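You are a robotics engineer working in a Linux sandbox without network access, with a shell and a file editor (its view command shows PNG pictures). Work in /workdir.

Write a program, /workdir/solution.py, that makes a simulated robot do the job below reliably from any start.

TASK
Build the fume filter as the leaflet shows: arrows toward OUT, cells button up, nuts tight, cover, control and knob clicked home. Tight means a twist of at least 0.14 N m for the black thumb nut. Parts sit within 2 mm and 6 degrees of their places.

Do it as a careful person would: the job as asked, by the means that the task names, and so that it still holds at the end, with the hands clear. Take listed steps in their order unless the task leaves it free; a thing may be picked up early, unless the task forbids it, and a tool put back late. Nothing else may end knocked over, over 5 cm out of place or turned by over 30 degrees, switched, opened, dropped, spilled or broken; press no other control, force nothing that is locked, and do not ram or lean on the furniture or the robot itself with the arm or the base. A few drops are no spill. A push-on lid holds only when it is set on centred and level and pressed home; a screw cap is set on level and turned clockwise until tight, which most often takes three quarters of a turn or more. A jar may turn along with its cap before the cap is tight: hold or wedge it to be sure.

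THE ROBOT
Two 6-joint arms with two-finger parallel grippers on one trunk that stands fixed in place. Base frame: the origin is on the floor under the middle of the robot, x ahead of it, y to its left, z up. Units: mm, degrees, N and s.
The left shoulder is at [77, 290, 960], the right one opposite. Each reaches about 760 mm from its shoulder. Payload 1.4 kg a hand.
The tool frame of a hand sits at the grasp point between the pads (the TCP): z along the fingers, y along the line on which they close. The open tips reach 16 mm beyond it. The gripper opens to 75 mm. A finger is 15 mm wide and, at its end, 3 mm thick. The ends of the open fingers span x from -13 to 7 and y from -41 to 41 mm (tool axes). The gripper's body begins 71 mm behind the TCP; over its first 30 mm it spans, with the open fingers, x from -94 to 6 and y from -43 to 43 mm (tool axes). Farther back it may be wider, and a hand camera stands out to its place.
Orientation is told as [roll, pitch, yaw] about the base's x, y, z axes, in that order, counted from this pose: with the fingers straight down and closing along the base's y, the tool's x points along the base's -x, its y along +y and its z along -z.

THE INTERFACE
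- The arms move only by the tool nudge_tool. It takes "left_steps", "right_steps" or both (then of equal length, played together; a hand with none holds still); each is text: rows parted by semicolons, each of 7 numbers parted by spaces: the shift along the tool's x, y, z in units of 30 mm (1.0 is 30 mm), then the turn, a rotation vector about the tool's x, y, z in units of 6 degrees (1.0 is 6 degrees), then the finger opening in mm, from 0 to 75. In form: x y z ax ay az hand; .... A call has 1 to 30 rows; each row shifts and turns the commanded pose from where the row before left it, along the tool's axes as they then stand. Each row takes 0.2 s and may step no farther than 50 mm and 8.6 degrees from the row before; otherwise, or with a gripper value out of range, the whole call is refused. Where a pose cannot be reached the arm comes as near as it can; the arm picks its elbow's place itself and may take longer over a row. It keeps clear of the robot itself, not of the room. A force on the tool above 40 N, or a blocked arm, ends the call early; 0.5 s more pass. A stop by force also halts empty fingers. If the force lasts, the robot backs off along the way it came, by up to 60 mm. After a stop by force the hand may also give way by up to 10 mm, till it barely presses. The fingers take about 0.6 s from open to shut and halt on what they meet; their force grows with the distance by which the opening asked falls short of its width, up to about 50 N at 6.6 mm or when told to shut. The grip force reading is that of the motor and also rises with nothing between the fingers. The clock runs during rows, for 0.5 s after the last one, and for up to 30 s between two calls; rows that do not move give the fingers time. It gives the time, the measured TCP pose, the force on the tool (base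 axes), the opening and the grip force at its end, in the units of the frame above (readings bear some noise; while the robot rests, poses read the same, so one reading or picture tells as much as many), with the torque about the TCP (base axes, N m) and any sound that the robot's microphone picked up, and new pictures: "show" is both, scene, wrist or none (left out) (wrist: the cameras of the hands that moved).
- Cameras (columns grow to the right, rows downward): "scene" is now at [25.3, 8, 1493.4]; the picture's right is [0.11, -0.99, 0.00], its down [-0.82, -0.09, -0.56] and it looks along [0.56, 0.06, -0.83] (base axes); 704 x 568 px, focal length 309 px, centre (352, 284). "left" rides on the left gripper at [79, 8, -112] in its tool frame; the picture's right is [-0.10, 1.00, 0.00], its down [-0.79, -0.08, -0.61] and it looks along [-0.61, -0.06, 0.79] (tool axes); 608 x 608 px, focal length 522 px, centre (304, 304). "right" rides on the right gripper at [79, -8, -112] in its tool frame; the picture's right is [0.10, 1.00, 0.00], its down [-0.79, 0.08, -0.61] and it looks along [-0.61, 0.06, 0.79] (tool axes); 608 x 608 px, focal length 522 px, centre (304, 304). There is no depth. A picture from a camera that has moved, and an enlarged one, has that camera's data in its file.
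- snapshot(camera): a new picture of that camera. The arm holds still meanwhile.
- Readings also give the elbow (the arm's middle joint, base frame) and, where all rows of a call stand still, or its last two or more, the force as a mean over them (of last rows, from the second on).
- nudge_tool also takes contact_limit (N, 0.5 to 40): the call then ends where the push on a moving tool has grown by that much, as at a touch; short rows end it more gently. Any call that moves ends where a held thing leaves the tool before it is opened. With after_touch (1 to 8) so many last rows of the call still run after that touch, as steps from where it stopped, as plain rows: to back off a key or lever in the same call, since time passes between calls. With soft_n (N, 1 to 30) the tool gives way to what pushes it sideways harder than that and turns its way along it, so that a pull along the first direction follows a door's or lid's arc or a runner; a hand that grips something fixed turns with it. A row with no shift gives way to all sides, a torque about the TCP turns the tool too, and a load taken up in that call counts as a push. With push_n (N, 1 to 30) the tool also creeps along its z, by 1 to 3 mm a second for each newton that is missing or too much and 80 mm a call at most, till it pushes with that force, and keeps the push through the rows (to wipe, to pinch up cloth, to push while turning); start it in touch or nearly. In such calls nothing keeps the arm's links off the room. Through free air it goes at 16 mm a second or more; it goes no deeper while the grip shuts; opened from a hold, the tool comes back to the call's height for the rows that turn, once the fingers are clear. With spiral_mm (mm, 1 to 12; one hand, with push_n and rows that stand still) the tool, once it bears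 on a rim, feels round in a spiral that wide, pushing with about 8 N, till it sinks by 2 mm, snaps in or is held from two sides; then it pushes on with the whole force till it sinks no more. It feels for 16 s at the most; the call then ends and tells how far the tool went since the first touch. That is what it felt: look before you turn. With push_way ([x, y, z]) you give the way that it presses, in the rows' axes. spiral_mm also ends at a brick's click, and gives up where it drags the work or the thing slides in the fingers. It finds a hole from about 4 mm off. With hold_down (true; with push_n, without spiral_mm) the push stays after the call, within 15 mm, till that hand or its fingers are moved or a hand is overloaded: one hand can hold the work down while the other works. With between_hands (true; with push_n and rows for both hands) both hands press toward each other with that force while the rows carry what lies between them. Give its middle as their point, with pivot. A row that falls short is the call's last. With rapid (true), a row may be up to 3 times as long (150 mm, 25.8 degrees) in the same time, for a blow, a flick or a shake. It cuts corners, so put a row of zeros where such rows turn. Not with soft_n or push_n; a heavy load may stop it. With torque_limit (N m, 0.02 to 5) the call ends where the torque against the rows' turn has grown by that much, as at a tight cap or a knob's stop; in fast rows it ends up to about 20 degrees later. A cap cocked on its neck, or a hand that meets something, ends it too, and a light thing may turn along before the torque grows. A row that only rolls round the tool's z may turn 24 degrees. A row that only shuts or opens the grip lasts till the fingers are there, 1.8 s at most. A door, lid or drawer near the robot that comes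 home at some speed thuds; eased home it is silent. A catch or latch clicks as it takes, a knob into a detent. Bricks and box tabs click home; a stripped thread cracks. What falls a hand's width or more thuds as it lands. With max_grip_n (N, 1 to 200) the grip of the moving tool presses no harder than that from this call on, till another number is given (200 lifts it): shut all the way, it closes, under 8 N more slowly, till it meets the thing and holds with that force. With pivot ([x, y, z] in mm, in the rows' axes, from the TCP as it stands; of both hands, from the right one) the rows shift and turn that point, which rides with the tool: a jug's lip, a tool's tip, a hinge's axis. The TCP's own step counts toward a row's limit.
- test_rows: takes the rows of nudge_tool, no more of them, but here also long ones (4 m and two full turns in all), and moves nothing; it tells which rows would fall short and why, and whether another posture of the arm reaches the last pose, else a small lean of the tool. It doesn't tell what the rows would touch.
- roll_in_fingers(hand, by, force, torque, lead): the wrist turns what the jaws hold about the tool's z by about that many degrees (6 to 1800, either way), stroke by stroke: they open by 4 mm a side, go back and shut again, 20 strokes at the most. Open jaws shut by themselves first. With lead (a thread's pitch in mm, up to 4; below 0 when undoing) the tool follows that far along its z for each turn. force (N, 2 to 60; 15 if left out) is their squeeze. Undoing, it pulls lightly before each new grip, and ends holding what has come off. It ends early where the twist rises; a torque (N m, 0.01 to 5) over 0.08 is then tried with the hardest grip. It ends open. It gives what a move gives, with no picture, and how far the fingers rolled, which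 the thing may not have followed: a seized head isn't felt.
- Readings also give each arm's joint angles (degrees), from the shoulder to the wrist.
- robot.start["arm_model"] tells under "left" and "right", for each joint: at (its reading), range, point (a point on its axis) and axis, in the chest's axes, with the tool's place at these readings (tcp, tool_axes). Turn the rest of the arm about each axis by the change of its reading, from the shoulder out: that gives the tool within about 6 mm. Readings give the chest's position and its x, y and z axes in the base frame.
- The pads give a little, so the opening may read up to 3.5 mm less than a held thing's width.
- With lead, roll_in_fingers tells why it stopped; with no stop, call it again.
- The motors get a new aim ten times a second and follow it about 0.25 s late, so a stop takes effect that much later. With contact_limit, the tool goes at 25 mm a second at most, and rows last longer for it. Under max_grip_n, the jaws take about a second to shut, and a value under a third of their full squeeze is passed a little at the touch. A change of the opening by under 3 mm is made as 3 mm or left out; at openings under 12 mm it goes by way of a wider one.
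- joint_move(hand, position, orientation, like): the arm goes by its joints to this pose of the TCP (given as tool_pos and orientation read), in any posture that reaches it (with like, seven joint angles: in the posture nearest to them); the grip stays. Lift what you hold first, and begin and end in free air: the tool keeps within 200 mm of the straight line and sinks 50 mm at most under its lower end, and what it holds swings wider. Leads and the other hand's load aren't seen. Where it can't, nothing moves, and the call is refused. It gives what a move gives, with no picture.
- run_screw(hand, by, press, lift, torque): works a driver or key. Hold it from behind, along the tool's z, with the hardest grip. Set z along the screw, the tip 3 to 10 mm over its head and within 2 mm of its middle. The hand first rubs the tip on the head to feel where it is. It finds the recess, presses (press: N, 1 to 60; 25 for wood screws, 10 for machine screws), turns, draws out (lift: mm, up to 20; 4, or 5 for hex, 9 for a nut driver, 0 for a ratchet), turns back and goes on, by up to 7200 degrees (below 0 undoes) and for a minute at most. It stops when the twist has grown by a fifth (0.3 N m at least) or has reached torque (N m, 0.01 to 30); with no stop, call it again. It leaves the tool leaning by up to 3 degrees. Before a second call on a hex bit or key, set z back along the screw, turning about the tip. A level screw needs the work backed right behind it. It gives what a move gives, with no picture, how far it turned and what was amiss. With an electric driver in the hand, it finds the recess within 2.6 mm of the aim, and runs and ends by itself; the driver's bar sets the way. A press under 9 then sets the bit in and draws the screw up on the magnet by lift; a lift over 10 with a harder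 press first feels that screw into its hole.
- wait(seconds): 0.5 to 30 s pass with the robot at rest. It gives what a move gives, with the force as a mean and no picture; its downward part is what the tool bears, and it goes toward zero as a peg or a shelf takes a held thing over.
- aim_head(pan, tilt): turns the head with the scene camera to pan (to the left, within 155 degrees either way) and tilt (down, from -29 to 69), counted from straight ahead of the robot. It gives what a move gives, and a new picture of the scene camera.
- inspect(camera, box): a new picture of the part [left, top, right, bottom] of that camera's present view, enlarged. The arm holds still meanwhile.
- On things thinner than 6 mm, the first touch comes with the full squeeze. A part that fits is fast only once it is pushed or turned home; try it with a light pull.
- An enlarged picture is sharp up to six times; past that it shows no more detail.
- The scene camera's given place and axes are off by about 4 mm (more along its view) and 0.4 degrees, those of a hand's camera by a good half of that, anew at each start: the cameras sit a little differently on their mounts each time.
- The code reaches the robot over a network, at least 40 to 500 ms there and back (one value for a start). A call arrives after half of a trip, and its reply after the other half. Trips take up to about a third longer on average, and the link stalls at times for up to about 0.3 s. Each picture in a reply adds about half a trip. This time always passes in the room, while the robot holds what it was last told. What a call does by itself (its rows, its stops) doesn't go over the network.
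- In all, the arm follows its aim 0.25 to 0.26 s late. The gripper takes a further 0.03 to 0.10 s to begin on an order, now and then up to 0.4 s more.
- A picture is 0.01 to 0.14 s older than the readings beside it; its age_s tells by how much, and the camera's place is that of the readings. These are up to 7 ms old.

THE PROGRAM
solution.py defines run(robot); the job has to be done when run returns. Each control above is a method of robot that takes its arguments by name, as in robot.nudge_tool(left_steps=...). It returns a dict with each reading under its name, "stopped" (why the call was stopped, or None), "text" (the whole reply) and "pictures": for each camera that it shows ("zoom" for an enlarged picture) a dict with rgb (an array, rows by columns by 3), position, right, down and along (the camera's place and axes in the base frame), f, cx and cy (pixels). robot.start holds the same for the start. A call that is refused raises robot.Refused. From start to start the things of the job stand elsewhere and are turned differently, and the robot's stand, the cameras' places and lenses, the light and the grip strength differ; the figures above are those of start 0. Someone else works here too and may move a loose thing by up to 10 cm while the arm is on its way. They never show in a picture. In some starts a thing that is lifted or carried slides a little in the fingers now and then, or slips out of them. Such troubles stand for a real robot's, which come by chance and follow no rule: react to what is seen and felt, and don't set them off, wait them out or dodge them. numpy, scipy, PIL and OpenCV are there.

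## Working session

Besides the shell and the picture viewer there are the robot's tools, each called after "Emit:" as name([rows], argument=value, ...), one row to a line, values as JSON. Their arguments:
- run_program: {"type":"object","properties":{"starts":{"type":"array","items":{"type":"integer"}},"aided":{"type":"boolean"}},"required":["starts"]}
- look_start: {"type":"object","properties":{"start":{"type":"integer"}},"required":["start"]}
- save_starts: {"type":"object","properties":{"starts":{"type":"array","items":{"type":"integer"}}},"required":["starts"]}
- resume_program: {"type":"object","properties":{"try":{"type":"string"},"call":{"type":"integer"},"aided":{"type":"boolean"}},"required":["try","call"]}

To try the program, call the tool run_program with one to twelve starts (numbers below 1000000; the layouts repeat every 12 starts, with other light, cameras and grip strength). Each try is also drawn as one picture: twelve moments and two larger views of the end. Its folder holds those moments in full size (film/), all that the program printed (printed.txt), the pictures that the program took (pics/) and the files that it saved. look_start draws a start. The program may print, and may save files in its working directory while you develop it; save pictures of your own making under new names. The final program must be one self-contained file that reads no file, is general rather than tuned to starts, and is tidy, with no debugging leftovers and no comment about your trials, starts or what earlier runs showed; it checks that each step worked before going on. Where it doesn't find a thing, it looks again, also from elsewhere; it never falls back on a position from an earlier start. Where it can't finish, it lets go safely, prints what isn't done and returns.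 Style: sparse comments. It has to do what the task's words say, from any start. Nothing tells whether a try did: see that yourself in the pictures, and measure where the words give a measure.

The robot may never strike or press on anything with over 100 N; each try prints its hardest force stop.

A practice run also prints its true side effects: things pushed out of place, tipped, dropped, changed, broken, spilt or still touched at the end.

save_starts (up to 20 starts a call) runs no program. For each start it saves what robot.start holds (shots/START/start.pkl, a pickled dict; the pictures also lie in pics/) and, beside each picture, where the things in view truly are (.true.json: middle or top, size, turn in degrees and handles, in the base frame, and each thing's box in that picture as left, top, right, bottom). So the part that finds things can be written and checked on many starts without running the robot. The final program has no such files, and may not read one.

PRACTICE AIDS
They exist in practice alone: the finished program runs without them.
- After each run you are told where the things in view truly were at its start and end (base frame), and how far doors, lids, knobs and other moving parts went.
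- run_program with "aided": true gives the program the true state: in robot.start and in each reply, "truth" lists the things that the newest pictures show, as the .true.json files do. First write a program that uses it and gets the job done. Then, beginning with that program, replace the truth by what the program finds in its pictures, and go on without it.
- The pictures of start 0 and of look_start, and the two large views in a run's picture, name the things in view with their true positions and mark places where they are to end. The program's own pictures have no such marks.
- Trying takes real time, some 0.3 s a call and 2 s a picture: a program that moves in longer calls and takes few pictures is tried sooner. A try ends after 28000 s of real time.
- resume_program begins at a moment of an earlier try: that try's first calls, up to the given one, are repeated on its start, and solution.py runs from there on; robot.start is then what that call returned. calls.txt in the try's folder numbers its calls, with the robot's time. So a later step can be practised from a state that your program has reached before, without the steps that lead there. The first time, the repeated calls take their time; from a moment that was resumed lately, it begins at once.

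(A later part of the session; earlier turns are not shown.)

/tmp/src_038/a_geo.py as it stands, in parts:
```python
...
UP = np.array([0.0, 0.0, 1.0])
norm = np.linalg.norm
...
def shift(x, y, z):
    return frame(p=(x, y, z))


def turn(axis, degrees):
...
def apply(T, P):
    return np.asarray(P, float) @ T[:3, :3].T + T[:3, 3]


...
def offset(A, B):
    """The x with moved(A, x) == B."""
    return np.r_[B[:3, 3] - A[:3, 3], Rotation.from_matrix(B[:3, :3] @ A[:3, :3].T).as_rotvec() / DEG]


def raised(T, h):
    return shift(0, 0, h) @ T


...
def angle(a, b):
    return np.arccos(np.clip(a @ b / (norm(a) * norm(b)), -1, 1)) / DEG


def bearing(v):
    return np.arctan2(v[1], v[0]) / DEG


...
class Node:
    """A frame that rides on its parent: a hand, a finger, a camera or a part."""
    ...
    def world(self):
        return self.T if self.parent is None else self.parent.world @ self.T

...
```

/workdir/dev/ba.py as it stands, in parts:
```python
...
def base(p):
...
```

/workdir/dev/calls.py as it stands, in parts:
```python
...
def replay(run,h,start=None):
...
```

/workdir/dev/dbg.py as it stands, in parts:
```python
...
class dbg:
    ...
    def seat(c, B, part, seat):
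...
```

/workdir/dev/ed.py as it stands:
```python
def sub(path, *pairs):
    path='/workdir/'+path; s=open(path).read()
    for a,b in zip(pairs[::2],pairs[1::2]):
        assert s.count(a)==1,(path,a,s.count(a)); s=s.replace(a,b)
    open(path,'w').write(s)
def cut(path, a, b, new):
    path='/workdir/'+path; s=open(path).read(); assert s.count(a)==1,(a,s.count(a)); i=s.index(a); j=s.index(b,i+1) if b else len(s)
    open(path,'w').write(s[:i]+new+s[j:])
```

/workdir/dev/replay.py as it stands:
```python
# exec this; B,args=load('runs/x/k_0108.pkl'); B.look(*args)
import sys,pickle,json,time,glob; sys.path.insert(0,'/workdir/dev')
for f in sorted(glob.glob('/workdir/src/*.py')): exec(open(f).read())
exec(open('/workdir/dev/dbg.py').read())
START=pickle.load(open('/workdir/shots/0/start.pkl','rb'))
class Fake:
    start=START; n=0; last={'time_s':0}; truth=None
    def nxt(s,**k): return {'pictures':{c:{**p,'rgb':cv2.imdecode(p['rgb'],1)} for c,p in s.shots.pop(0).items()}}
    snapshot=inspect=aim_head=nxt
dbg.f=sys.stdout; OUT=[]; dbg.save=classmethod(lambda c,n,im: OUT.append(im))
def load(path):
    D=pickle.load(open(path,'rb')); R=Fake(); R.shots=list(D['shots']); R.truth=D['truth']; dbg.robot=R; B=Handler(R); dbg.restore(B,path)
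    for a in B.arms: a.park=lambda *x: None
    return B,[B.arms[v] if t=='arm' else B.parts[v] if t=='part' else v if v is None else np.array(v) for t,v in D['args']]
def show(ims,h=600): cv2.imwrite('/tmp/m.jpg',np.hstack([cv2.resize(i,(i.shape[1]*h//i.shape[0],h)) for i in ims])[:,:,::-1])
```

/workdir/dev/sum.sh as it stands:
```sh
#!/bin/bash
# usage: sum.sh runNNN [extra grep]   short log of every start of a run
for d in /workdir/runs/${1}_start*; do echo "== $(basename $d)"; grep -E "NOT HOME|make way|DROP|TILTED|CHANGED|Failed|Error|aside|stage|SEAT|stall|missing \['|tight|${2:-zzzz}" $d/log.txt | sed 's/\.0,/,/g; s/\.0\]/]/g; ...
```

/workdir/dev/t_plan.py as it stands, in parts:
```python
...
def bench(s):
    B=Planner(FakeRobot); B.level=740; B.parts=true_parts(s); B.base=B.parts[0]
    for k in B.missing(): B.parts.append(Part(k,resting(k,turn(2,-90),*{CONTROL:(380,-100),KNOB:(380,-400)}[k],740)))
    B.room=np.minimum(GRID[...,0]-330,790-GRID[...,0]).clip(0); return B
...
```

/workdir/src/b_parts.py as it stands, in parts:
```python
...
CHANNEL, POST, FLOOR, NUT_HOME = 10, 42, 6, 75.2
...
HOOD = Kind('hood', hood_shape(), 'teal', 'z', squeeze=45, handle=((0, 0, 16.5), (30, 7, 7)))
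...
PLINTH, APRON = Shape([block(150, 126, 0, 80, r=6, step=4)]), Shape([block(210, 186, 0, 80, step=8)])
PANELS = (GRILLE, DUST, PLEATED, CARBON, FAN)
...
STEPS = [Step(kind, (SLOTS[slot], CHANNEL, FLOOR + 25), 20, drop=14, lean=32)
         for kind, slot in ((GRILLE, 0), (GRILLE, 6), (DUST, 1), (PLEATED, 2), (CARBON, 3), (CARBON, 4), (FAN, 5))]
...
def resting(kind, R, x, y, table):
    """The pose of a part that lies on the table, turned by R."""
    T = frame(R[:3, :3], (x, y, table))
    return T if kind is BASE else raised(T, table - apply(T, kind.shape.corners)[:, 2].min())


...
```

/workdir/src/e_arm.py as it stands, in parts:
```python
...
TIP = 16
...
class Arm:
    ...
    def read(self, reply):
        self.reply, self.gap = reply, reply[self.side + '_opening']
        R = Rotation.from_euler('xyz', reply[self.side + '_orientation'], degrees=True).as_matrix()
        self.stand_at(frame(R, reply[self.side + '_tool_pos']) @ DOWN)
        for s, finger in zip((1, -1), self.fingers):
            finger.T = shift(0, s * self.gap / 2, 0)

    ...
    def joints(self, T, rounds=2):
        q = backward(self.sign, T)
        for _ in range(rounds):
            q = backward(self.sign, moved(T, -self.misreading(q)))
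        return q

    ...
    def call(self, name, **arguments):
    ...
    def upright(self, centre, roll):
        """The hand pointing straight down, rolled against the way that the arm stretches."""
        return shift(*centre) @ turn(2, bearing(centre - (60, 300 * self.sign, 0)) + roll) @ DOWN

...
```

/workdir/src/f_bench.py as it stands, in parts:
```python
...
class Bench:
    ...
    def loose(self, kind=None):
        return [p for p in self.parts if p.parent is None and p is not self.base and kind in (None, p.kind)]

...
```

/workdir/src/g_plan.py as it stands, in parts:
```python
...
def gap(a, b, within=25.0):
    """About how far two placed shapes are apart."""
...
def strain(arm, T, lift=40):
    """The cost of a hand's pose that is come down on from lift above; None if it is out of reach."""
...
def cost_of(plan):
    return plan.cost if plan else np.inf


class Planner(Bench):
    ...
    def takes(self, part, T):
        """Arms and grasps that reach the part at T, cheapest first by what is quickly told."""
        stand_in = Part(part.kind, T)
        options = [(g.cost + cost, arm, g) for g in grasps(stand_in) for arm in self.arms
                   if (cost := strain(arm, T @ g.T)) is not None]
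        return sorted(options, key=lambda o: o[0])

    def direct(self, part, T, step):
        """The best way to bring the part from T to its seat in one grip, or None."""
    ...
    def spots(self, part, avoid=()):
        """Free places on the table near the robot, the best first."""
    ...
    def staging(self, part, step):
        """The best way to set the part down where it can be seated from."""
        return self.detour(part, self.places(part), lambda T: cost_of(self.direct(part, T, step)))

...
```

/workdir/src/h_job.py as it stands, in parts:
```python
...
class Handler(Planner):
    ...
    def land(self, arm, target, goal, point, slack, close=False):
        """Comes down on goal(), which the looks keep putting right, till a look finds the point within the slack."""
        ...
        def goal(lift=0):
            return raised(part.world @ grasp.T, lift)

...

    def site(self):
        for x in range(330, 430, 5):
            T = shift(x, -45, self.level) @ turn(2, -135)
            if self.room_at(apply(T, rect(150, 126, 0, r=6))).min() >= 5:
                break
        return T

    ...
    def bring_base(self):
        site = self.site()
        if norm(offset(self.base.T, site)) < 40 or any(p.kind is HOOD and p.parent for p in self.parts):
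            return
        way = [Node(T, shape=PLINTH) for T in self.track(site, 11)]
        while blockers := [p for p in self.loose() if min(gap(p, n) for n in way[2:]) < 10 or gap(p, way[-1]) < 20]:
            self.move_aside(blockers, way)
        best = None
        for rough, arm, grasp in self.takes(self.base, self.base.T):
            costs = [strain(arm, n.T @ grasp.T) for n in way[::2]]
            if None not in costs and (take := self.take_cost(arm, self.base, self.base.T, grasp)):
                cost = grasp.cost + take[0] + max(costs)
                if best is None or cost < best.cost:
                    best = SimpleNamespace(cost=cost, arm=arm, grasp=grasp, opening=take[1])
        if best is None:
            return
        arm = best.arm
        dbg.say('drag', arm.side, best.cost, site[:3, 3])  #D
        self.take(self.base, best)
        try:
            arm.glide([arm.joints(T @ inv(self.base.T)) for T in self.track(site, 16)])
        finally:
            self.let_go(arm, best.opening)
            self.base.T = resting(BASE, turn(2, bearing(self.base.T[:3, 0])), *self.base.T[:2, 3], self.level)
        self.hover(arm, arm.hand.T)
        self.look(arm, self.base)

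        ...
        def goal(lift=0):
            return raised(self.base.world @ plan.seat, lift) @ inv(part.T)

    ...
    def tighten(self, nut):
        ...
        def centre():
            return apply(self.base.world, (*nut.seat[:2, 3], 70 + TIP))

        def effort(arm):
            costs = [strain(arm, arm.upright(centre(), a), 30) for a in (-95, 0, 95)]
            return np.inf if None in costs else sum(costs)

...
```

Emit:
run_program(starts=[72,73,75,83], aided=true)

```text
start 72: the program ran to its end; ended at 1941 s after 1148 calls; force stops 0; side effects: none; picture: runs/039_start72/film.png
truly, at the start (base frame, mm): filter base middle [560.0, -7.0, 780.0], turned -68.0 degrees; filter grille middle [443.0, 383.0, 765.0], turned -81.0 degrees; dust filter middle [397.0, 202.0, 765.0], turned -67.0 degrees; pleated filter middle [569.0, 238.0, 765.0], turned -84.0 degrees; carbon cartridge middle [483.0, 264.0, 765.0], turned -98.0 degrees; carbon cartridge middle [561.0, 144.0, 765.0], turned -89.0 degrees; filter grille middle [691.0, 122.0, 765.0], turned -123.0 degrees; filter hood middle [627.0, -223.0, 764.0], turned -95.0 degrees; damper ring middle [512.0, -137.0, 744.0], turned -92.0 degrees; battery cell middle [508.0, 199.0, 758.0], turned -125.0 degrees; damper ring middle [515.0, -175.0, 744.0], turned -91.0 degrees; battery cell middle [376.0, 69.0, 758.0], turned -62.0 degrees; black thumb nut middle [442.0, -256.0, 747.0], turned -81.0 degrees; black thumb nut middle [557.0, -337.0, 747.0], turned -113.0 degrees; cell cover middle [431.0, -197.0, 752.0], turned -59.0 degrees; speed control middle [411.0, -72.0, 755.0], turned -115.0 degrees
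truly, at the end (base frame, mm): filter base middle [425.0, -45.0, 780.0], turned -137.0 degrees; filter grille middle [474.0, -11.0, 771.0], turned -137.0 degrees; dust filter middle [464.0, -22.0, 771.0], turned -137.0 degrees; pleated filter middle [448.0, -36.0, 771.0], turned -137.0 degrees; carbon cartridge middle [431.0, -53.0, 771.0], turned -137.0 degrees; carbon cartridge middle [417.0, -66.0, 771.0], turned -137.0 degrees; filter fan middle [402.0, -80.0, 771.0], turned -137.0 degrees; filter grille middle [388.0, -93.0, 771.0], turned -137.0 degrees; filter hood middle [433.0, -53.0, 790.0], turned -137.0 degrees; damper ring middle [403.0, -22.0, 805.0], turned -52.0 degrees; battery cell middle [432.0, 26.0, 764.0], turned -35.0 degrees; damper ring middle [461.0, -84.0, 805.0], turned -69.0 degrees; battery cell middle [413.0, 9.0, 764.0], turned -74.0 degrees; black thumb nut middle [460.0, -83.0, 815.0], turned -3.0 degrees; black thumb nut middle [403.0, -22.0, 815.0], turned -139.0 degrees; cell cover middle [423.0, 18.0, 773.0], turned 43.0 degrees
The filter is built.

start 73: the program ran to its end; ended at 2311 s after 1408 calls; force stops 0; side effects: none; picture: runs/039_start73/film.png
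truly, at the start (base frame, mm): filter base middle [580.0, 36.0, 780.0], turned -77.0 degrees; filter grille middle [383.0, 222.0, 765.0], turned -60.0 degrees; dust filter middle [473.0, 168.0, 765.0], turned -123.0 degrees; pleated filter middle [589.0, 388.0, 765.0], turned -116.0 degrees; carbon cartridge middle [495.0, 252.0, 765.0], turned -62.0 degrees; carbon cartridge middle [585.0, 185.0, 765.0], turned -65.0 degrees; filter fan middle [539.0, 310.0, 765.0], turned -121.0 degrees; filter grille middle [728.0, 240.0, 765.0], turned -65.0 degrees; filter hood middle [634.0, -168.0, 764.0], turned -77.0 degrees; damper ring middle [520.0, -166.0, 744.0], turned -65.0 degrees; battery cell middle [380.0, 75.0, 758.0], turned -77.0 degrees; battery cell middle [466.0, 44.0, 758.0], turned -63.0 degrees; black thumb nut middle [636.0, -320.0, 747.0], turned -67.0 degrees; black thumb nut middle [585.0, -307.0, 747.0], turned -87.0 degrees; cell cover middle [405.0, -289.0, 752.0], turned -98.0 degrees; speed control middle [444.0, -193.0, 755.0], turned -119.0 degrees
truly, at the end (base frame, mm): filter base middle [435.0, -48.0, 780.0], turned -134.0 degrees; filter grille middle [483.0, -12.0, 771.0], turned -134.0 degrees; dust filter middle [473.0, -23.0, 771.0], turned -134.0 degrees; pleated filter middle [458.0, -38.0, 771.0], turned -134.0 degrees; carbon cartridge middle [429.0, -69.0, 771.0], turned -134.0 degrees; carbon cartridge middle [442.0, -56.0, 771.0], turned -134.0 degrees; filter grille middle [401.0, -98.0, 771.0], turned -134.0 degrees; filter hood middle [444.0, -55.0, 790.0], turned -134.0 degrees; damper ring middle [474.0, -85.0, 805.0], turned -44.0 degrees; battery cell middle [421.0, 5.0, 764.0], turned -80.0 degrees; damper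 ring middle [413.0, -26.0, 805.0], turned -71.0 degrees; battery cell middle [439.0, 24.0, 764.0], turned -4.0 degrees; black thumb nut middle [412.0, -26.0, 815.0], turned 12.0 degrees; black thumb nut middle [473.0, -84.0, 815.0], turned -94.0 degrees; cell cover middle [431.0, 15.0, 773.0], turned -133.0 degrees; speed control middle [372.0, -48.0, 761.0], turned 46.0 degrees
The filter is built.

start 75: the program ran to its end; ended at 1535 s after 977 calls; force stops 0; side effects: none; picture: runs/039_start75/film.png
truly, at the start (base frame, mm): filter base middle [559.0, 22.0, 780.0], turned -64.0 degrees; filter grille middle [530.0, 283.0, 765.0], turned -53.0 degrees; dust filter middle [396.0, 207.0, 765.0], turned -102.0 degrees; pleated filter middle [535.0, 356.0, 765.0], turned -61.0 degrees; carbon cartridge middle [422.0, 258.0, 765.0], turned -95.0 degrees; carbon cartridge middle [679.0, 191.0, 765.0], turned -82.0 degrees; filter fan middle [601.0, 259.0, 765.0], turned -109.0 degrees; filter grille middle [677.0, 147.0, 765.0], turned -93.0 degrees; filter hood middle [720.0, -197.0, 764.0], turned -88.0 degrees; damper ring middle [392.0, -28.0, 744.0], turned -102.0 degrees; battery cell middle [395.0, 90.0, 758.0], turned -117.0 degrees; damper ring middle [516.0, -122.0, 744.0], turned -72.0 degrees; battery cell middle [518.0, 213.0, 758.0], turned -92.0 degrees; black thumb nut middle [572.0, -217.0, 747.0], turned -71.0 degrees; black thumb nut middle [463.0, -362.0, 747.0], turned -62.0 degrees; cell cover middle [395.0, -299.0, 752.0], turned -47.0 degrees
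truly, at the end (base frame, mm): filter base middle [435.0, -39.0, 780.0], turned -131.0 degrees; filter grille middle [402.0, -91.0, 771.0], turned -132.0 degrees; filter hood middle [443.0, -46.0, 790.0], turned -132.0 degrees; damper ring middle [411.0, -18.0, 805.0], turned -158.0 degrees; damper ring middle [473.0, -74.0, 805.0], turned -85.0 degrees; black thumb nut middle [572.0, -217.0, 747.0], turned -71.0 degrees; black thumb nut middle [473.0, -74.0, 821.0], turned 45.0 degrees; cell cover middle [427.0, 23.0, 773.0], turned 49.0 degrees; speed control middle [371.0, -42.0, 761.0], turned 49.0 degrees; speed knob middle [445.0, -169.0, 747.0], turned -107.0 degrees; scrap tray middle [605.0, 600.0, 754.0], turned -90.0 degrees
Stopped: the nut is out of reach
Not done: thumb nut, thumb nut, knob

start 83: the program ran to its end; ended at 1160 s after 725 calls; force stops 0; side effects: none; picture: runs/039_start83/film.png
truly, at the start (base frame, mm): filter base middle [549.0, 42.0, 780.0], turned -100.0 degrees; filter grille middle [384.0, 236.0, 765.0], turned -52.0 degrees; dust filter middle [458.0, 254.0, 765.0], turned -90.0 degrees; pleated filter middle [556.0, 356.0, 765.0], turned -94.0 degrees; carbon cartridge middle [579.0, 277.0, 765.0], turned -102.0 degrees; carbon cartridge middle [516.0, 173.0, 765.0], turned -93.0 degrees; filter fan middle [646.0, 162.0, 765.0], turned -114.0 degrees; filter grille middle [691.0, 238.0, 765.0], turned -84.0 degrees; filter hood middle [647.0, -264.0, 764.0], turned -122.0 degrees; damper ring middle [617.0, -109.0, 744.0], turned -76.0 degrees; battery cell middle [435.0, 32.0, 758.0], turned -80.0 degrees; damper ring middle [503.0, -179.0, 744.0], turned -74.0 degrees; battery cell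 middle [448.0, 163.0, 758.0], turned -110.0 degrees; black thumb nut middle [535.0, -266.0, 747.0], turned -85.0 degrees; cell cover middle [418.0, -332.0, 752.0], turned -54.0 degrees; speed control middle [458.0, -195.0, 755.0], turned -86.0 degrees
truly, at the end (base frame, mm): filter base middle [433.0, -41.0, 780.0], turned -123.0 degrees; filter grille middle [474.0, 3.0, 771.0], turned -123.0 degrees; dust filter middle [466.0, -9.0, 771.0], turned -123.0 degrees; pleated filter middle [454.0, -27.0, 771.0], turned -124.0 degrees; carbon cartridge middle [431.0, -62.0, 771.0], turned -123.0 degrees; carbon cartridge middle [441.0, -46.0, 771.0], turned -123.0 degrees; filter grille middle [409.0, -96.0, 771.0], turned -124.0 degrees; filter hood middle [441.0, -46.0, 790.0], turned -124.0 degrees; damper ring middle [407.0, -23.0, 805.0], turned -22.0 degrees; battery cell middle [410.0, 10.0, 764.0], turned -16.0 degrees; damper ring middle [477.0, -69.0, 805.0], turned -47.0 degrees; battery cell middle [424.0, 31.0, 764.0], turned -47.0 degrees; black thumb nut middle [535.0, -266.0, 747.0], turned -85.0 degrees; black thumb nut middle [477.0, -69.0, 821.0], turned -120.0 degrees; cell cover middle [417.0, 20.0, 773.0], turned 57.0 degrees; speed control middle [370.0, -52.0, 761.0], turned 57.0 degrees
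Stopped: the nut is out of reach
Not done: thumb nut, thumb nut, knob
```

```bash
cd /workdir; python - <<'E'
exec(open('/workdir/dev/replay.py').read())
for d in ('039_start72','039_start73','039_start75','039_start83','036_start2','036_start5','036_start6'):
    fs=sorted(glob.glob(f'/workdir/runs/{d}/k_*.pkl'))
    B,a=load(fs[-1]); arm=B.arms[1]
    c=apply(B.base.world,(0,CHANNEL+POST,70+TIP)); s=B.site()
    print(d,'site',s[:2,3],'base',B.base.T[:2,3].round(),round(bearing(B.base.T[:3,0])),'r',round(np.hypot(c[0]-60,c[1]+300)),[arm.joints(raised(arm.upright(c,r),h))[2:4].round() for r,h in ((0,0),(0,30),(95,0),(-95,0))])
arm.error*=0
for r in (430,440,450,460,470,480,490):
    c=np.array([60+r*.9,-300+r*np.sqrt(.19),826])
    print(r,[arm.joints(raised(arm.upright(c,a),h))[2:4].round() for a,h in ((0,0),(0,30),(95,0),(95,30))])
E
for s in 72 73 75 83; do grep -E "drag" -A12 runs/039_start$s/log.txt | grep -oE "drag.*|look . \[[^]]*\] base:[0-9.]*\[[^]]*\]" | tail -2; done; W=120 dev/sum.sh 039 | grep -v ' S '
```

```text
039_start72 site [425. -45.] base [431. -47.] -137 r 460 [array([51., 70.]), array([46., 75.]), array([75., 58.]), array([75., 58.])]
039_start73 site [425. -45.] base [437. -48.] -134 r 467 [array([48., 69.]), array([42., 76.]), array([73., 58.]), array([72., 58.])]
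039_start75 site [425. -45.] base [429. -40.] -132 r 466 [array([37., 77.]), array([27., 85.]), array([67., 62.]), array([67., 62.])]
039_start83 site [425. -45.] base [438. -40.] -124 r 480 [array([41., 72.]), array([33., 80.]), array([68., 59.]), array([69., 59.])]
036_start2 site [425. -45.] base [425. -46.] -137 r 455 [array([56., 66.]), array([51., 72.]), array([78., 55.]), array([78., 55.])]
036_start5 site [425. -45.] base [432. -39.] -136 r 466 [array([42., 75.]), array([35., 82.]), array([70., 61.]), array([71., 61.])]
036_start6 site [425. -45.] base [428. -44.] -133 r 462 [array([50., 68.]), array([45., 74.]), array([75., 57.]), array([73., 58.])]
430 [array([65., 63.]), array([60., 69.]), array([84., 55.]), array([81., 60.])]
440 [array([59., 66.]), array([55., 72.]), array([80., 56.]), array([77., 62.])]
450 [array([53., 69.]), array([48., 75.]), array([76., 58.]), array([73., 64.])]
460 [array([46., 72.]), array([40., 79.]), array([72., 60.]), array([68., 66.])]
470 [array([37., 76.]), array([28., 85.]), array([67., 62.]), array([63., 68.])]
480 [array([21., 84.]), array([14., 91.]), array([62., 64.]), array([58., 70.])]
490 [array([14., 88.]), array([14., 91.]), array([57., 67.]), array([52., 73.])]
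drag left 3.83 [425.  -45.  728.1]
look l [ 0.7  0.3  0.6 -0.4 -0.7 -0.1] base:0.68[ 2.9 -0.9  0.  -0.  -0.  -0.4]
drag left 3.04 [425.  -45.  736.8]
look l [-1.7 -0.7 -1.4  0.3 -0.3 -0.1] base:0.57[ 1.6  4.2  0.  -0.  -0.   1. ]
drag left 3.32 [425.  -45.  736.4]
look l [-0.8  1.9 -1.4  0.3  0.4  0. ] base:0.68[ 0.7  4.   0.  -0.   0.   2.1]
drag left 1.94 [425.  -45.  745.5]
look l [-3.1  1.7  3.3  1.   0.1  0. ] base:0.13[-0.9  1.2  0.  -0.1  0.   1.6]
== 039_start72
 16 17 aside speed control [419.1 -74.5 738.1] [ 440. -335. 738.1] right
 114 184 stage grille [699.2 121.1 753.1] left 8.66 10.00 40.97
 170 275 stall [-0.8 -0.2 17.3 -0.5 -0.3 -0.7] [-0.2 2. 1.1 -1.9 -0.5 -0.3] [-0.19, -0.35, 6.19]
 207 335 stall [ 0.1 0. 18.4 -0.3 -0.2 -0.1] [-0.2 2.6 1.7 -2.9 -0.7 -0.5] [1.32, -1.02, 10.36]
 539 900 stall [ 4.4 0.8 21.3 -0.4 -1.2 0.3] [-0.3 2.6 1.7 -2.5 -1.3 -0.1] [-0.52, 2.3, 9.88]
== 039_start73
 16 15 aside knob [410.7 -70.6 743.8] [ 470. -350. 743.8] right
 51 78 aside cell [469. 44.4 753.8] [425. 130. 753.8] left
 139 220 stall [ 0.3 -0.5 18.8 -0. -0. 0. ] [-0.2 1.8 1.6 -2.2 -0.6 -0.5] [2.31, -1.73, 9.03]
 153 237 aside carbon cartridge [589.5 186.8 761.8] [440. 325. 761.8] left
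 188 293 stage grille [733.2 240.2 761.8] left 9.21 10.00 53.02
 691 1163 stall [ 0.7 -0.5 3.2 0.1 -1.2 -0.4] [-0.3 2.7 0.5 -1.8 -0.5 -0.5] [-1.05, 1.17, 8.08]
1072 1763 stage thumb nut [ 637.8 -320.7 743.3] right 3.28 22.07 30.00
== 039_start75
 16 15 aside damper ring [388.3 -29.3 740.4] [ 425. -215. 740.4] right
 47 67 aside speed control [ 380.5 -144.4 746.4] [ 470. -275. 746.4] right
 76 113 aside damper ring [ 511.7 -123.5 740.4] [ 500. -200. 740.4] right
 86 130 CHANGED the damper ring is not where it was
 95 140 aside damper ring [479.2 -74.6 740.4] [ 500. -200. 740.4] right
 128 194 aside knob [ 470.9 -143.1 743.4] [ 440. -170. 743.4] right
 224 338 stage grille [675.8 144.5 761.4] left 5.95 10.00 44.99
 368 578 stall [ 1.3 0.4 17.6 -0.2 -0.1 0.3] [-0. 2.3 1.6 -2.3 -0.6 -0.7] [1.65, -1.38, 9.71]
 453 711 stage carbon cartridge [676.9 188.3 761.4] left 6.13 15.00 45.00
 730 1150 stage hood [ 716. -201.2 759.9] right 12.71 60.00 52.80
== 039_start83
 16 14 aside knob [ 395.3 -110.9 752.5] [ 440. -260. 752.5] right
 45 63 aside cell [440.5 32.9 762.5] [410. 130. 762.5] left
 104 155 CHANGED the base is not where it was
 146 221 stage grille [700. 237.3 770.5] left 6.54 10.00 49.00
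 542 855 stall [-0.2 0.1 3.5 0.1 0.1 0.1] [-0.3 2.6 0.9 -2.3 -0.5 -0.5] [-1.61, 0.45, 8.05]
 625 992 stage damper ring [ 622.6 -111.7 749.5] right 5.50 18.05 30.01
```

```bash
cd /workdir; python - <<'E'
exec(open('/workdir/dev/ed.py').read())
sub('src/h_job.py','''    def site(self):
        for x in range(330, 430, 5):
            T = shift(x, -45, self.level) @ turn(2, -135)
''','''    def site(self):
        """A place for the base at the table's edge, where both hands reach it and an upright one reaches the posts."""
        for x in range(330, 430, 5):
            T = shift(x, -62, self.level) @ turn(2, -135)
''','''        site = self.site()
        if norm(offset(self.base.T, site)) < 40 or any(p.kind is HOOD and p.parent for p in self.parts):
            return
        way =''','''        """Drags the base to its site, as long as its posts are free to be gripped."""
        site, posts = self.site(), [(0, CHANNEL + y, 0) for y in (POST, -POST)]
        for _ in range(0 if any(p.kind is HOOD and p.parent for p in self.parts) else 2):
            if norm(apply(self.base.T, posts) - apply(site, posts), axis=1).max() > 18:
                self.drag(site)

    def drag(self, site):
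        way =''','''            costs = [strain(arm, arm.upright(centre(), a), 30) for a in (-95, 0, 95)]
''','''            costs = [strain(arm, arm.upright(centre(), roll), lift) for roll, lift in ((95, 30), (0, 0), (-95, 0))]
''')
E
cat > /tmp/t.py <<'E'
exec(open('/workdir/dev/t_plan.py').read().split("if __name__")[0])
import sys
for y in (-45,-62):
  B=bench(int(sys.argv[1])); B.base.T=shift(430,y,740)@turn(2,-135); out=[]
  for p in B.loose():
    if gap(p,B.base)<20: p.T=resting(p.kind,p.T,*B.spots(p,[Node(B.base.T,shape=APRON)])[0][:2],740)
  for st in STEPS:
    o=[(B.direct(p,p.T,st),p) for p in B.loose(st.kind)]; d,p=min(o,key=lambda o:cost_of(o[0])); s=''
    if cost_of(d)>7:
        e=B.staging(p,st)
        if e and e.cost+1<cost_of(d): p.T=e.T; d=B.direct(p,p.T,st); s='*'
    H=B.base.world@d.seat@d.grasp.T
    out.append('%s%s %s c%.1f l%.0f e%.0f'%(st.kind.name[:4],s,d.arm.side[0],d.cost,angle(H[:3,2],-UP),d.arm.joints(H)[2])); p.seat=p.T=d.seat; p.parent=B.base
  print(y,' | '.join(out))
E
python /tmp/t.py 3; python /tmp/t.py 11
```

```text
-45 gril l c2.3 l20 e65 | gril* l c1.8 l20 e68 | dust l c1.8 l20 e66 | plea l c1.9 l20 e68 | carb l c1.8 l20 e68 | carb* l c1.8 l20 e68 | fan l c2.7 l30 e87 | cell l c1.6 l0 e72 | cell l c2.1 l0 e64 | cell r c1.8 l10 e62 | spee r c2.8 l0 e98 | hood* l c5.2 l20 e67 | damp r c2.2 l10 e71 | damp r c2.4 l10 e78 | thum r c1.3 l0 e62 | thum r c3.9 l0 e64 | knob r c1.9 l0 e94
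-62 gril l c2.7 l20 e60 | gril* l c2.2 l20 e61 | dust l c2.2 l20 e61 | plea l c2.3 l20 e62 | carb l c2.1 l20 e62 | carb* l c2.1 l20 e62 | fan l c2.7 l30 e82 | cell l c1.7 l0 e67 | cell l c2.3 l10 e68 | cell r c1.5 l10 e68 | spee r c3.1 l0 e102 | hood* r c3.5 l30 e109 | damp r c2.2 l10 e74 | damp r c2.4 l10 e82 | thum r c1.0 l0 e63 | thum r c3.6 l0 e63 | knob r c2.1 l0 e94
-45 gril l c2.6 l20 e65 | gril* l c1.8 l20 e68 | dust l c1.9 l20 e66 | plea l c1.8 l20 e68 | carb l c1.8 l20 e68 | carb l c1.8 l20 e68 | fan l c4.5 l30 e93 | cell l c1.6 l0 e72 | cell l c1.2 l0 e64 | cell r c1.8 l10 e62 | spee r c2.4 l0 e98 | hood r c9.6 l36 e81 | damp r c2.2 l10 e71 | damp* r c1.9 l0 e66 | thum r c1.3 l0 e62 | thum r c1.8 l0 e64 | knob r c2.4 l0 e94
-62 gril l c3.0 l20 e60 | gril* l c2.2 l20 e61 | dust l c2.2 l20 e61 | plea l c2.1 l20 e62 | carb l c2.1 l20 e62 | carb l c2.1 l20 e62 | fan l c4.5 l30 e89 | cell l c1.7 l0 e67 | cell l c1.6 l0 e59 | cell r c1.5 l10 e68 | spee r c2.5 l0 e102 | hood r c9.5 l36 e86 | damp r c2.2 l10 e74 | damp* r c1.6 l0 e65 | thum r c1.0 l0 e63 | thum r c1.5 l0 e63 | knob r c2.5 l0 e98
```

```bash
cd /workdir; cat dev/build.py; python dev/build.py; awk 'length>120{print FILENAME":"FNR": "$0}' solution.py; grep -n "dbg\|traceback" solution.py; python - <<'E'
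import ast,re
src=open('/workdir/solution.py').read(); t=ast.parse(src)
names=[n.name for n in ast.walk(t) if isinstance(n,(ast.FunctionDef,ast.ClassDef))]+[x.id for n in t.body if isinstance(n,ast.Assign) for tt in n.targets for x in ast.walk(tt) if isinstance(x,ast.Name)]
print([n for n in names if len(re.findall(r'\b'+n+r'\b',src))<2])
for f in ast.walk(t):
    if isinstance(f,ast.FunctionDef):
        st={n.id for n in ast.walk(f) if isinstance(n,ast.Name) and isinstance(n.ctx,ast.Store)}|{a.arg for a in f.args.args}
        ld={n.id for n in ast.walk(f) if isinstance(n,ast.Name) and isinstance(n.ctx,ast.Load)}
        u=st-ld-{'_','self'}
        if u: print(f.name,u)
attrs={n.attr for n in ast.walk(t) if isinstance(n,ast.Attribute) and isinstance(n.ctx,ast.Store)}-{n.attr for n in ast.walk(t) if isinstance(n,ast.Attribute) and isinstance(n.ctx,ast.Load)}
print(attrs)
E
sed -n 1,30p solution.py; wc solution.py
```

```text
import sys,glob
src=''.join(open(f).read().rstrip('\n')+'\n\n\n' for f in sorted(glob.glob('/workdir/src/*.py')))
if len(sys.argv)>1: src=src.replace('def run(robot)','def real_run(robot)')+open('/workdir/dev/dbg.py').read()+open(sys.argv[1]).read()
else: src=''.join(l for l in src.splitlines(True) if not l.rstrip().endswith('#D')).rstrip('\n')+'\n'
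open('/workdir/solution.py','w').write(src)
solution.py:802:         picture = self.call('nudge_tool', show='wrist', **{self.side + '_steps': '0 0 0 0 0 0 75'})['pictures'][self.side]
solution.py:1735:         self.land(arm, part, lambda: goal(step.entry + 4), foot, (1.4, 0.7) if part.kind in PANELS else (0.9, 0.9), True)
['run']
drag {'rough'}
set()
"""Builds the fume filter: finds the parts by colour and outline, brings the base within
reach, and sets each part in by the hand cameras, checking every step."""
import itertools
from types import SimpleNamespace

import cv2
import numpy as np
from scipy.linalg import block_diag
from scipy.spatial import ConvexHull
from scipy.spatial.transform import Rotation

DEG = np.pi / 180
UP = np.array([0.0, 0.0, 1.0])
norm = np.linalg.norm


class Changed(Exception):
    """Things are not where they were thought to be."""


class Failed(Exception):
    """The job cannot be finished."""


# ---------------------------------------------------------------- frames

def frame(R=None, p=(0, 0, 0)):
    T = np.eye(4)
    if R is not None:
        T[:3, :3] = R
 1928 12303 93323 solution.py
```

```bash
cd /workdir; python - <<'E'
exec(open('/workdir/dev/ed.py').read())
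sub('src/e_arm.py','''        picture = self.call('nudge_tool', show='wrist', **{self.side + '_steps': '0 0 0 0 0 0 75'})['pictures'][self.side]
''','''        reply = self.call('nudge_tool', show='wrist', **{self.side + '_steps': '0 0 0 0 0 0 75'})
        picture = reply['pictures'][self.side]
''')
sub('src/h_job.py','''        self.land(arm, part, lambda: goal(step.entry + 4), foot, (1.4, 0.7) if part.kind in PANELS else (0.9, 0.9), True)
''','''        slack = (1.4, 0.7) if part.kind in PANELS else (0.9, 0.9)
        self.land(arm, part, lambda: goal(step.entry + 4), foot, slack, close=True)
''','for rough, arm, grasp in self.takes(self.base','for _, arm, grasp in self.takes(self.base')
E
python dev/build.py dev/x1.py; for s in 72 73; do grep -E "review|SEAT thumb|SEAT knob|sits" runs/039_start$s/log.txt | tail -7 | cut -c1-200; done
```

```text
 895  1498    sits 0.86 [-0.1 -0.  -0.1 -0.   0.1  0. ]
 895  1498 SEAT thumb nut [  0.  -32.   80.6] [-0.1 -0.  -0.1 -0.   0.1  0. ] true [ -0.7 -31.8  81. ] yaw 5.00 tilt 0 [814.0, 827.0] real 1583
1098  1857    sits 0.74 [ 0.  -0.1 -0.3  0.2  0.1  0. ]
1098  1857 SEAT thumb nut [  0.  -32.   75.2] [-0.  0. -0. -0.  0. -0.] true [  0.4 -31.8  75. ] yaw -2.00 tilt 0 [809.0, 822.0] real 2352
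1140  1930    sits 0.83 [ 0.1 -0.   1.6  0.1  0.3  0. ]
1140  1930 SEAT knob [ 44. -46.  34.] [ 0.1 -0.   1.6  0.1  0.3  0. ] real 2423
1148  1939 review [('hood', 0.7), ('cell cover', 0.87), ('knob', 0.78), ('thumb nut', 0.87), ('thumb nut', 0.89)]
1144  1876    sits 0.90 [ 0.2 -0.1  0.5  0.   0.2 -0. ]
1144  1876 SEAT thumb nut [  0.  -32.   80.6] [ 0.2 -0.1  0.5  0.   0.2 -0. ] true [  0.2 -31.8  81. ] yaw 152.00 tilt 0 [814.0, 827.0] real 1861
1362  2238    sits 0.80 [ 0.  -0.  -0.2  0.1  0.1  0. ]
1362  2238 SEAT thumb nut [  0.  -32.   75.2] [0. 0. 0. 0. 0. 0.] true [  0.2 -31.8  75. ] yaw 146.00 tilt 0 [809.0, 822.0] real 2678
1400  2301    sits 0.87 [ 0.2 -0.1  1.5 -0.   0.1  0. ]
1400  2301 SEAT knob [ 44. -46.  34.] [ 0.2 -0.1  1.5 -0.   0.1  0. ] real 2736
1408  2309 review [('hood', 0.69), ('cell cover', 0.92), ('knob', 0.8), ('thumb nut', 0.88), ('thumb nut', 0.87)]
```

Emit:
run_program(starts=[87,95,88,92], aided=true)

```text
start 87: the program ran to its end; ended at 2507 s after 1496 calls; force stops 0; side effects: none; picture: runs/040_start87/film.png
truly, at the start (base frame, mm): filter base middle [559.0, 22.0, 780.0], turned -64.0 degrees; dust filter middle [396.0, 207.0, 765.0], turned -102.0 degrees; pleated filter middle [535.0, 356.0, 765.0], turned -61.0 degrees; carbon cartridge middle [422.0, 258.0, 765.0], turned -95.0 degrees; carbon cartridge middle [679.0, 191.0, 765.0], turned -82.0 degrees; filter fan middle [601.0, 259.0, 765.0], turned -109.0 degrees; filter grille middle [677.0, 147.0, 765.0], turned -93.0 degrees; filter hood middle [720.0, -197.0, 764.0], turned -88.0 degrees; damper ring middle [392.0, -28.0, 744.0], turned -102.0 degrees; battery cell middle [395.0, 90.0, 758.0], turned -117.0 degrees; damper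 ring middle [516.0, -122.0, 744.0], turned -72.0 degrees; battery cell middle [518.0, 213.0, 758.0], turned -92.0 degrees; black thumb nut middle [463.0, -362.0, 747.0], turned -62.0 degrees; cell cover middle [395.0, -299.0, 752.0], turned -47.0 degrees; speed control middle [386.0, -143.0, 755.0], turned -104.0 degrees; speed knob middle [476.0, -142.0, 747.0], turned -106.0 degrees
truly, at the end (base frame, mm): filter base middle [431.0, -59.0, 780.0], turned -135.0 degrees; filter grille middle [396.0, -108.0, 771.0], turned -135.0 degrees; filter hood middle [439.0, -67.0, 790.0], turned -135.0 degrees; damper ring middle [468.0, -96.0, 805.0], turned -117.0 degrees; damper ring middle [409.0, -37.0, 805.0], turned -63.0 degrees; black thumb nut middle [408.0, -36.0, 815.0], turned -122.0 degrees; black thumb nut middle [468.0, -96.0, 815.0], turned 21.0 degrees; cell cover middle [428.0, 4.0, 773.0], turned 45.0 degrees; speed control middle [367.0, -57.0, 761.0], turned 45.0 degrees; speed knob middle [367.0, -57.0, 774.0], turned -31.0 degrees; scrap tray middle [605.0, 600.0, 754.0], turned -90.0 degrees
The filter is built.

start 95: the program ran to its end; ended at 2155 s after 1271 calls; force stops 0; side effects: none; picture: runs/040_start95/film.png
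truly, at the start (base frame, mm): filter base middle [549.0, 42.0, 780.0], turned -100.0 degrees; filter grille middle [384.0, 236.0, 765.0], turned -52.0 degrees; dust filter middle [458.0, 254.0, 765.0], turned -90.0 degrees; pleated filter middle [556.0, 356.0, 765.0], turned -94.0 degrees; carbon cartridge middle [579.0, 277.0, 765.0], turned -102.0 degrees; carbon cartridge middle [516.0, 173.0, 765.0], turned -93.0 degrees; filter fan middle [646.0, 162.0, 765.0], turned -114.0 degrees; filter grille middle [691.0, 238.0, 765.0], turned -84.0 degrees; filter hood middle [647.0, -264.0, 764.0], turned -122.0 degrees; battery cell middle [435.0, 32.0, 758.0], turned -80.0 degrees; battery cell middle [448.0, 163.0, 758.0], turned -110.0 degrees; black thumb nut middle [535.0, -266.0, 747.0], turned -85.0 degrees; black thumb nut middle [493.0, -276.0, 747.0], turned -73.0 degrees; cell cover middle [418.0, -332.0, 752.0], turned -54.0 degrees; speed control middle [458.0, -195.0, 755.0], turned -86.0 degrees; speed knob middle [392.0, -111.0, 747.0], turned -122.0 degrees
truly, at the end (base frame, mm): filter base middle [429.0, -61.0, 780.0], turned -134.0 degrees; filter grille middle [478.0, -25.0, 771.0], turned -134.0 degrees; dust filter middle [467.0, -36.0, 771.0], turned -134.0 degrees; pleated filter middle [452.0, -52.0, 771.0], turned -134.0 degrees; carbon cartridge middle [423.0, -82.0, 771.0], turned -134.0 degrees; carbon cartridge middle [436.0, -69.0, 771.0], turned -134.0 degrees; filter fan middle [408.0, -97.0, 771.0], turned -134.0 degrees; filter grille middle [395.0, -111.0, 771.0], turned -134.0 degrees; filter hood middle [437.0, -69.0, 790.0], turned -134.0 degrees; damper ring middle [406.0, -39.0, 805.0], turned -51.0 degrees; battery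 cell middle [415.0, -8.0, 764.0], turned -72.0 degrees; damper ring middle [468.0, -98.0, 805.0], turned -39.0 degrees; battery cell middle [434.0, 11.0, 764.0], turned -56.0 degrees; black thumb nut middle [406.0, -39.0, 815.0], turned 1.0 degrees; black thumb nut middle [467.0, -97.0, 815.0], turned -114.0 degrees; cell cover middle [425.0, 2.0, 773.0], turned 46.0 degrees
The filter is built.

start 88: the program ran to its end; ended at 2458 s after 1303 calls; force stops 0; side effects: none; picture: runs/040_start88/film.png
truly, at the start (base frame, mm): filter base middle [594.0, 56.0, 780.0], turned -97.0 degrees; filter grille middle [531.0, 347.0, 765.0], turned -98.0 degrees; dust filter middle [450.0, 196.0, 765.0], turned -66.0 degrees; pleated filter middle [496.0, 443.0, 765.0], turned -59.0 degrees; carbon cartridge middle [459.0, 316.0, 765.0], turned -94.0 degrees; carbon cartridge middle [561.0, 201.0, 765.0], turned -118.0 degrees; filter fan middle [676.0, 247.0, 765.0], turned -85.0 degrees; filter grille middle [606.0, 326.0, 765.0], turned -72.0 degrees; filter hood middle [646.0, -138.0, 764.0], turned -64.0 degrees; damper ring middle [485.0, -123.0, 744.0], turned -105.0 degrees; battery cell middle [368.0, 94.0, 758.0], turned -114.0 degrees; damper ring middle [527.0, -125.0, 744.0], turned -98.0 degrees; battery cell middle [475.0, 134.0, 758.0], turned -121.0 degrees; black thumb nut middle [521.0, -217.0, 747.0], turned -60.0 degrees; black thumb nut middle [571.0, -297.0, 747.0], turned -91.0 degrees; cell cover middle [451.0, -276.0, 752.0], turned -88.0 degrees
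truly, at the end (base frame, mm): filter base middle [436.0, -63.0, 780.0], turned -134.0 degrees; filter grille middle [485.0, -28.0, 771.0], turned -135.0 degrees; dust filter middle [474.0, -38.0, 771.0], turned -135.0 degrees; pleated filter middle [459.0, -54.0, 771.0], turned -135.0 degrees; carbon cartridge middle [443.0, -70.0, 771.0], turned -134.0 degrees; carbon cartridge middle [430.0, -84.0, 771.0], turned -134.0 degrees; filter fan middle [415.0, -99.0, 771.0], turned -135.0 degrees; filter grille middle [402.0, -113.0, 771.0], turned -134.0 degrees; filter hood middle [444.0, -71.0, 790.0], turned -135.0 degrees; damper ring middle [474.0, -100.0, 805.0], turned -49.0 degrees; battery cell middle [423.0, -9.0, 764.0], turned -32.0 degrees; damper ring middle [413.0, -41.0, 805.0], turned -98.0 degrees; battery cell middle [441.0, 10.0, 764.0], turned -76.0 degrees; black thumb nut middle [473.0, -100.0, 815.0], turned -35.0 degrees; black thumb nut middle [413.0, -41.0, 815.0], turned -147.0 degrees; cell cover middle [432.0, 0.0, 773.0], turned -134.0 degrees
The filter is built.

start 92: the program ran to its end; ended at 1942 s after 1169 calls; force stops 0; side effects: none; picture: runs/040_start92/film.png
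truly, at the start (base frame, mm): filter base middle [502.0, 67.0, 780.0], turned -98.0 degrees; filter grille middle [362.0, 351.0, 765.0], turned -51.0 degrees; dust filter middle [332.0, 238.0, 765.0], turned -62.0 degrees; pleated filter middle [605.0, 395.0, 765.0], turned -79.0 degrees; carbon cartridge middle [505.0, 213.0, 765.0], turned -87.0 degrees; filter fan middle [614.0, 251.0, 765.0], turned -101.0 degrees; filter grille middle [572.0, 209.0, 765.0], turned -77.0 degrees; filter hood middle [606.0, -205.0, 764.0], turned -94.0 degrees; damper ring middle [526.0, -82.0, 744.0], turned -90.0 degrees; battery cell middle [317.0, 124.0, 758.0], turned -82.0 degrees; damper ring middle [433.0, -47.0, 744.0], turned -118.0 degrees; battery cell middle [405.0, 212.0, 758.0], turned -67.0 degrees; black thumb nut middle [514.0, -193.0, 747.0], turned -96.0 degrees; black thumb nut middle [473.0, -312.0, 747.0], turned -67.0 degrees; cell cover middle [340.0, -194.0, 752.0], turned -84.0 degrees; speed control middle [418.0, -172.0, 755.0], turned -116.0 degrees
truly, at the end (base frame, mm): filter base middle [396.0, -66.0, 780.0], turned -134.0 degrees; filter grille middle [361.0, -115.0, 771.0], turned -134.0 degrees; filter hood middle [404.0, -73.0, 790.0], turned -134.0 degrees; damper ring middle [374.0, -44.0, 805.0], turned 42.0 degrees; damper ring middle [434.0, -103.0, 805.0], turned -109.0 degrees; black thumb nut middle [373.0, -44.0, 815.0], turned -132.0 degrees; black thumb nut middle [433.0, -102.0, 815.0], turned -43.0 degrees; cell cover middle [391.0, -3.0, 773.0], turned -134.0 degrees; speed control middle [332.0, -65.0, 761.0], turned 46.0 degrees; speed knob middle [332.0, -65.0, 774.0], turned -57.0 degrees; scrap tray middle [555.0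, 650.0, 754.0], turned -90.0 degrees
The filter is built.
```

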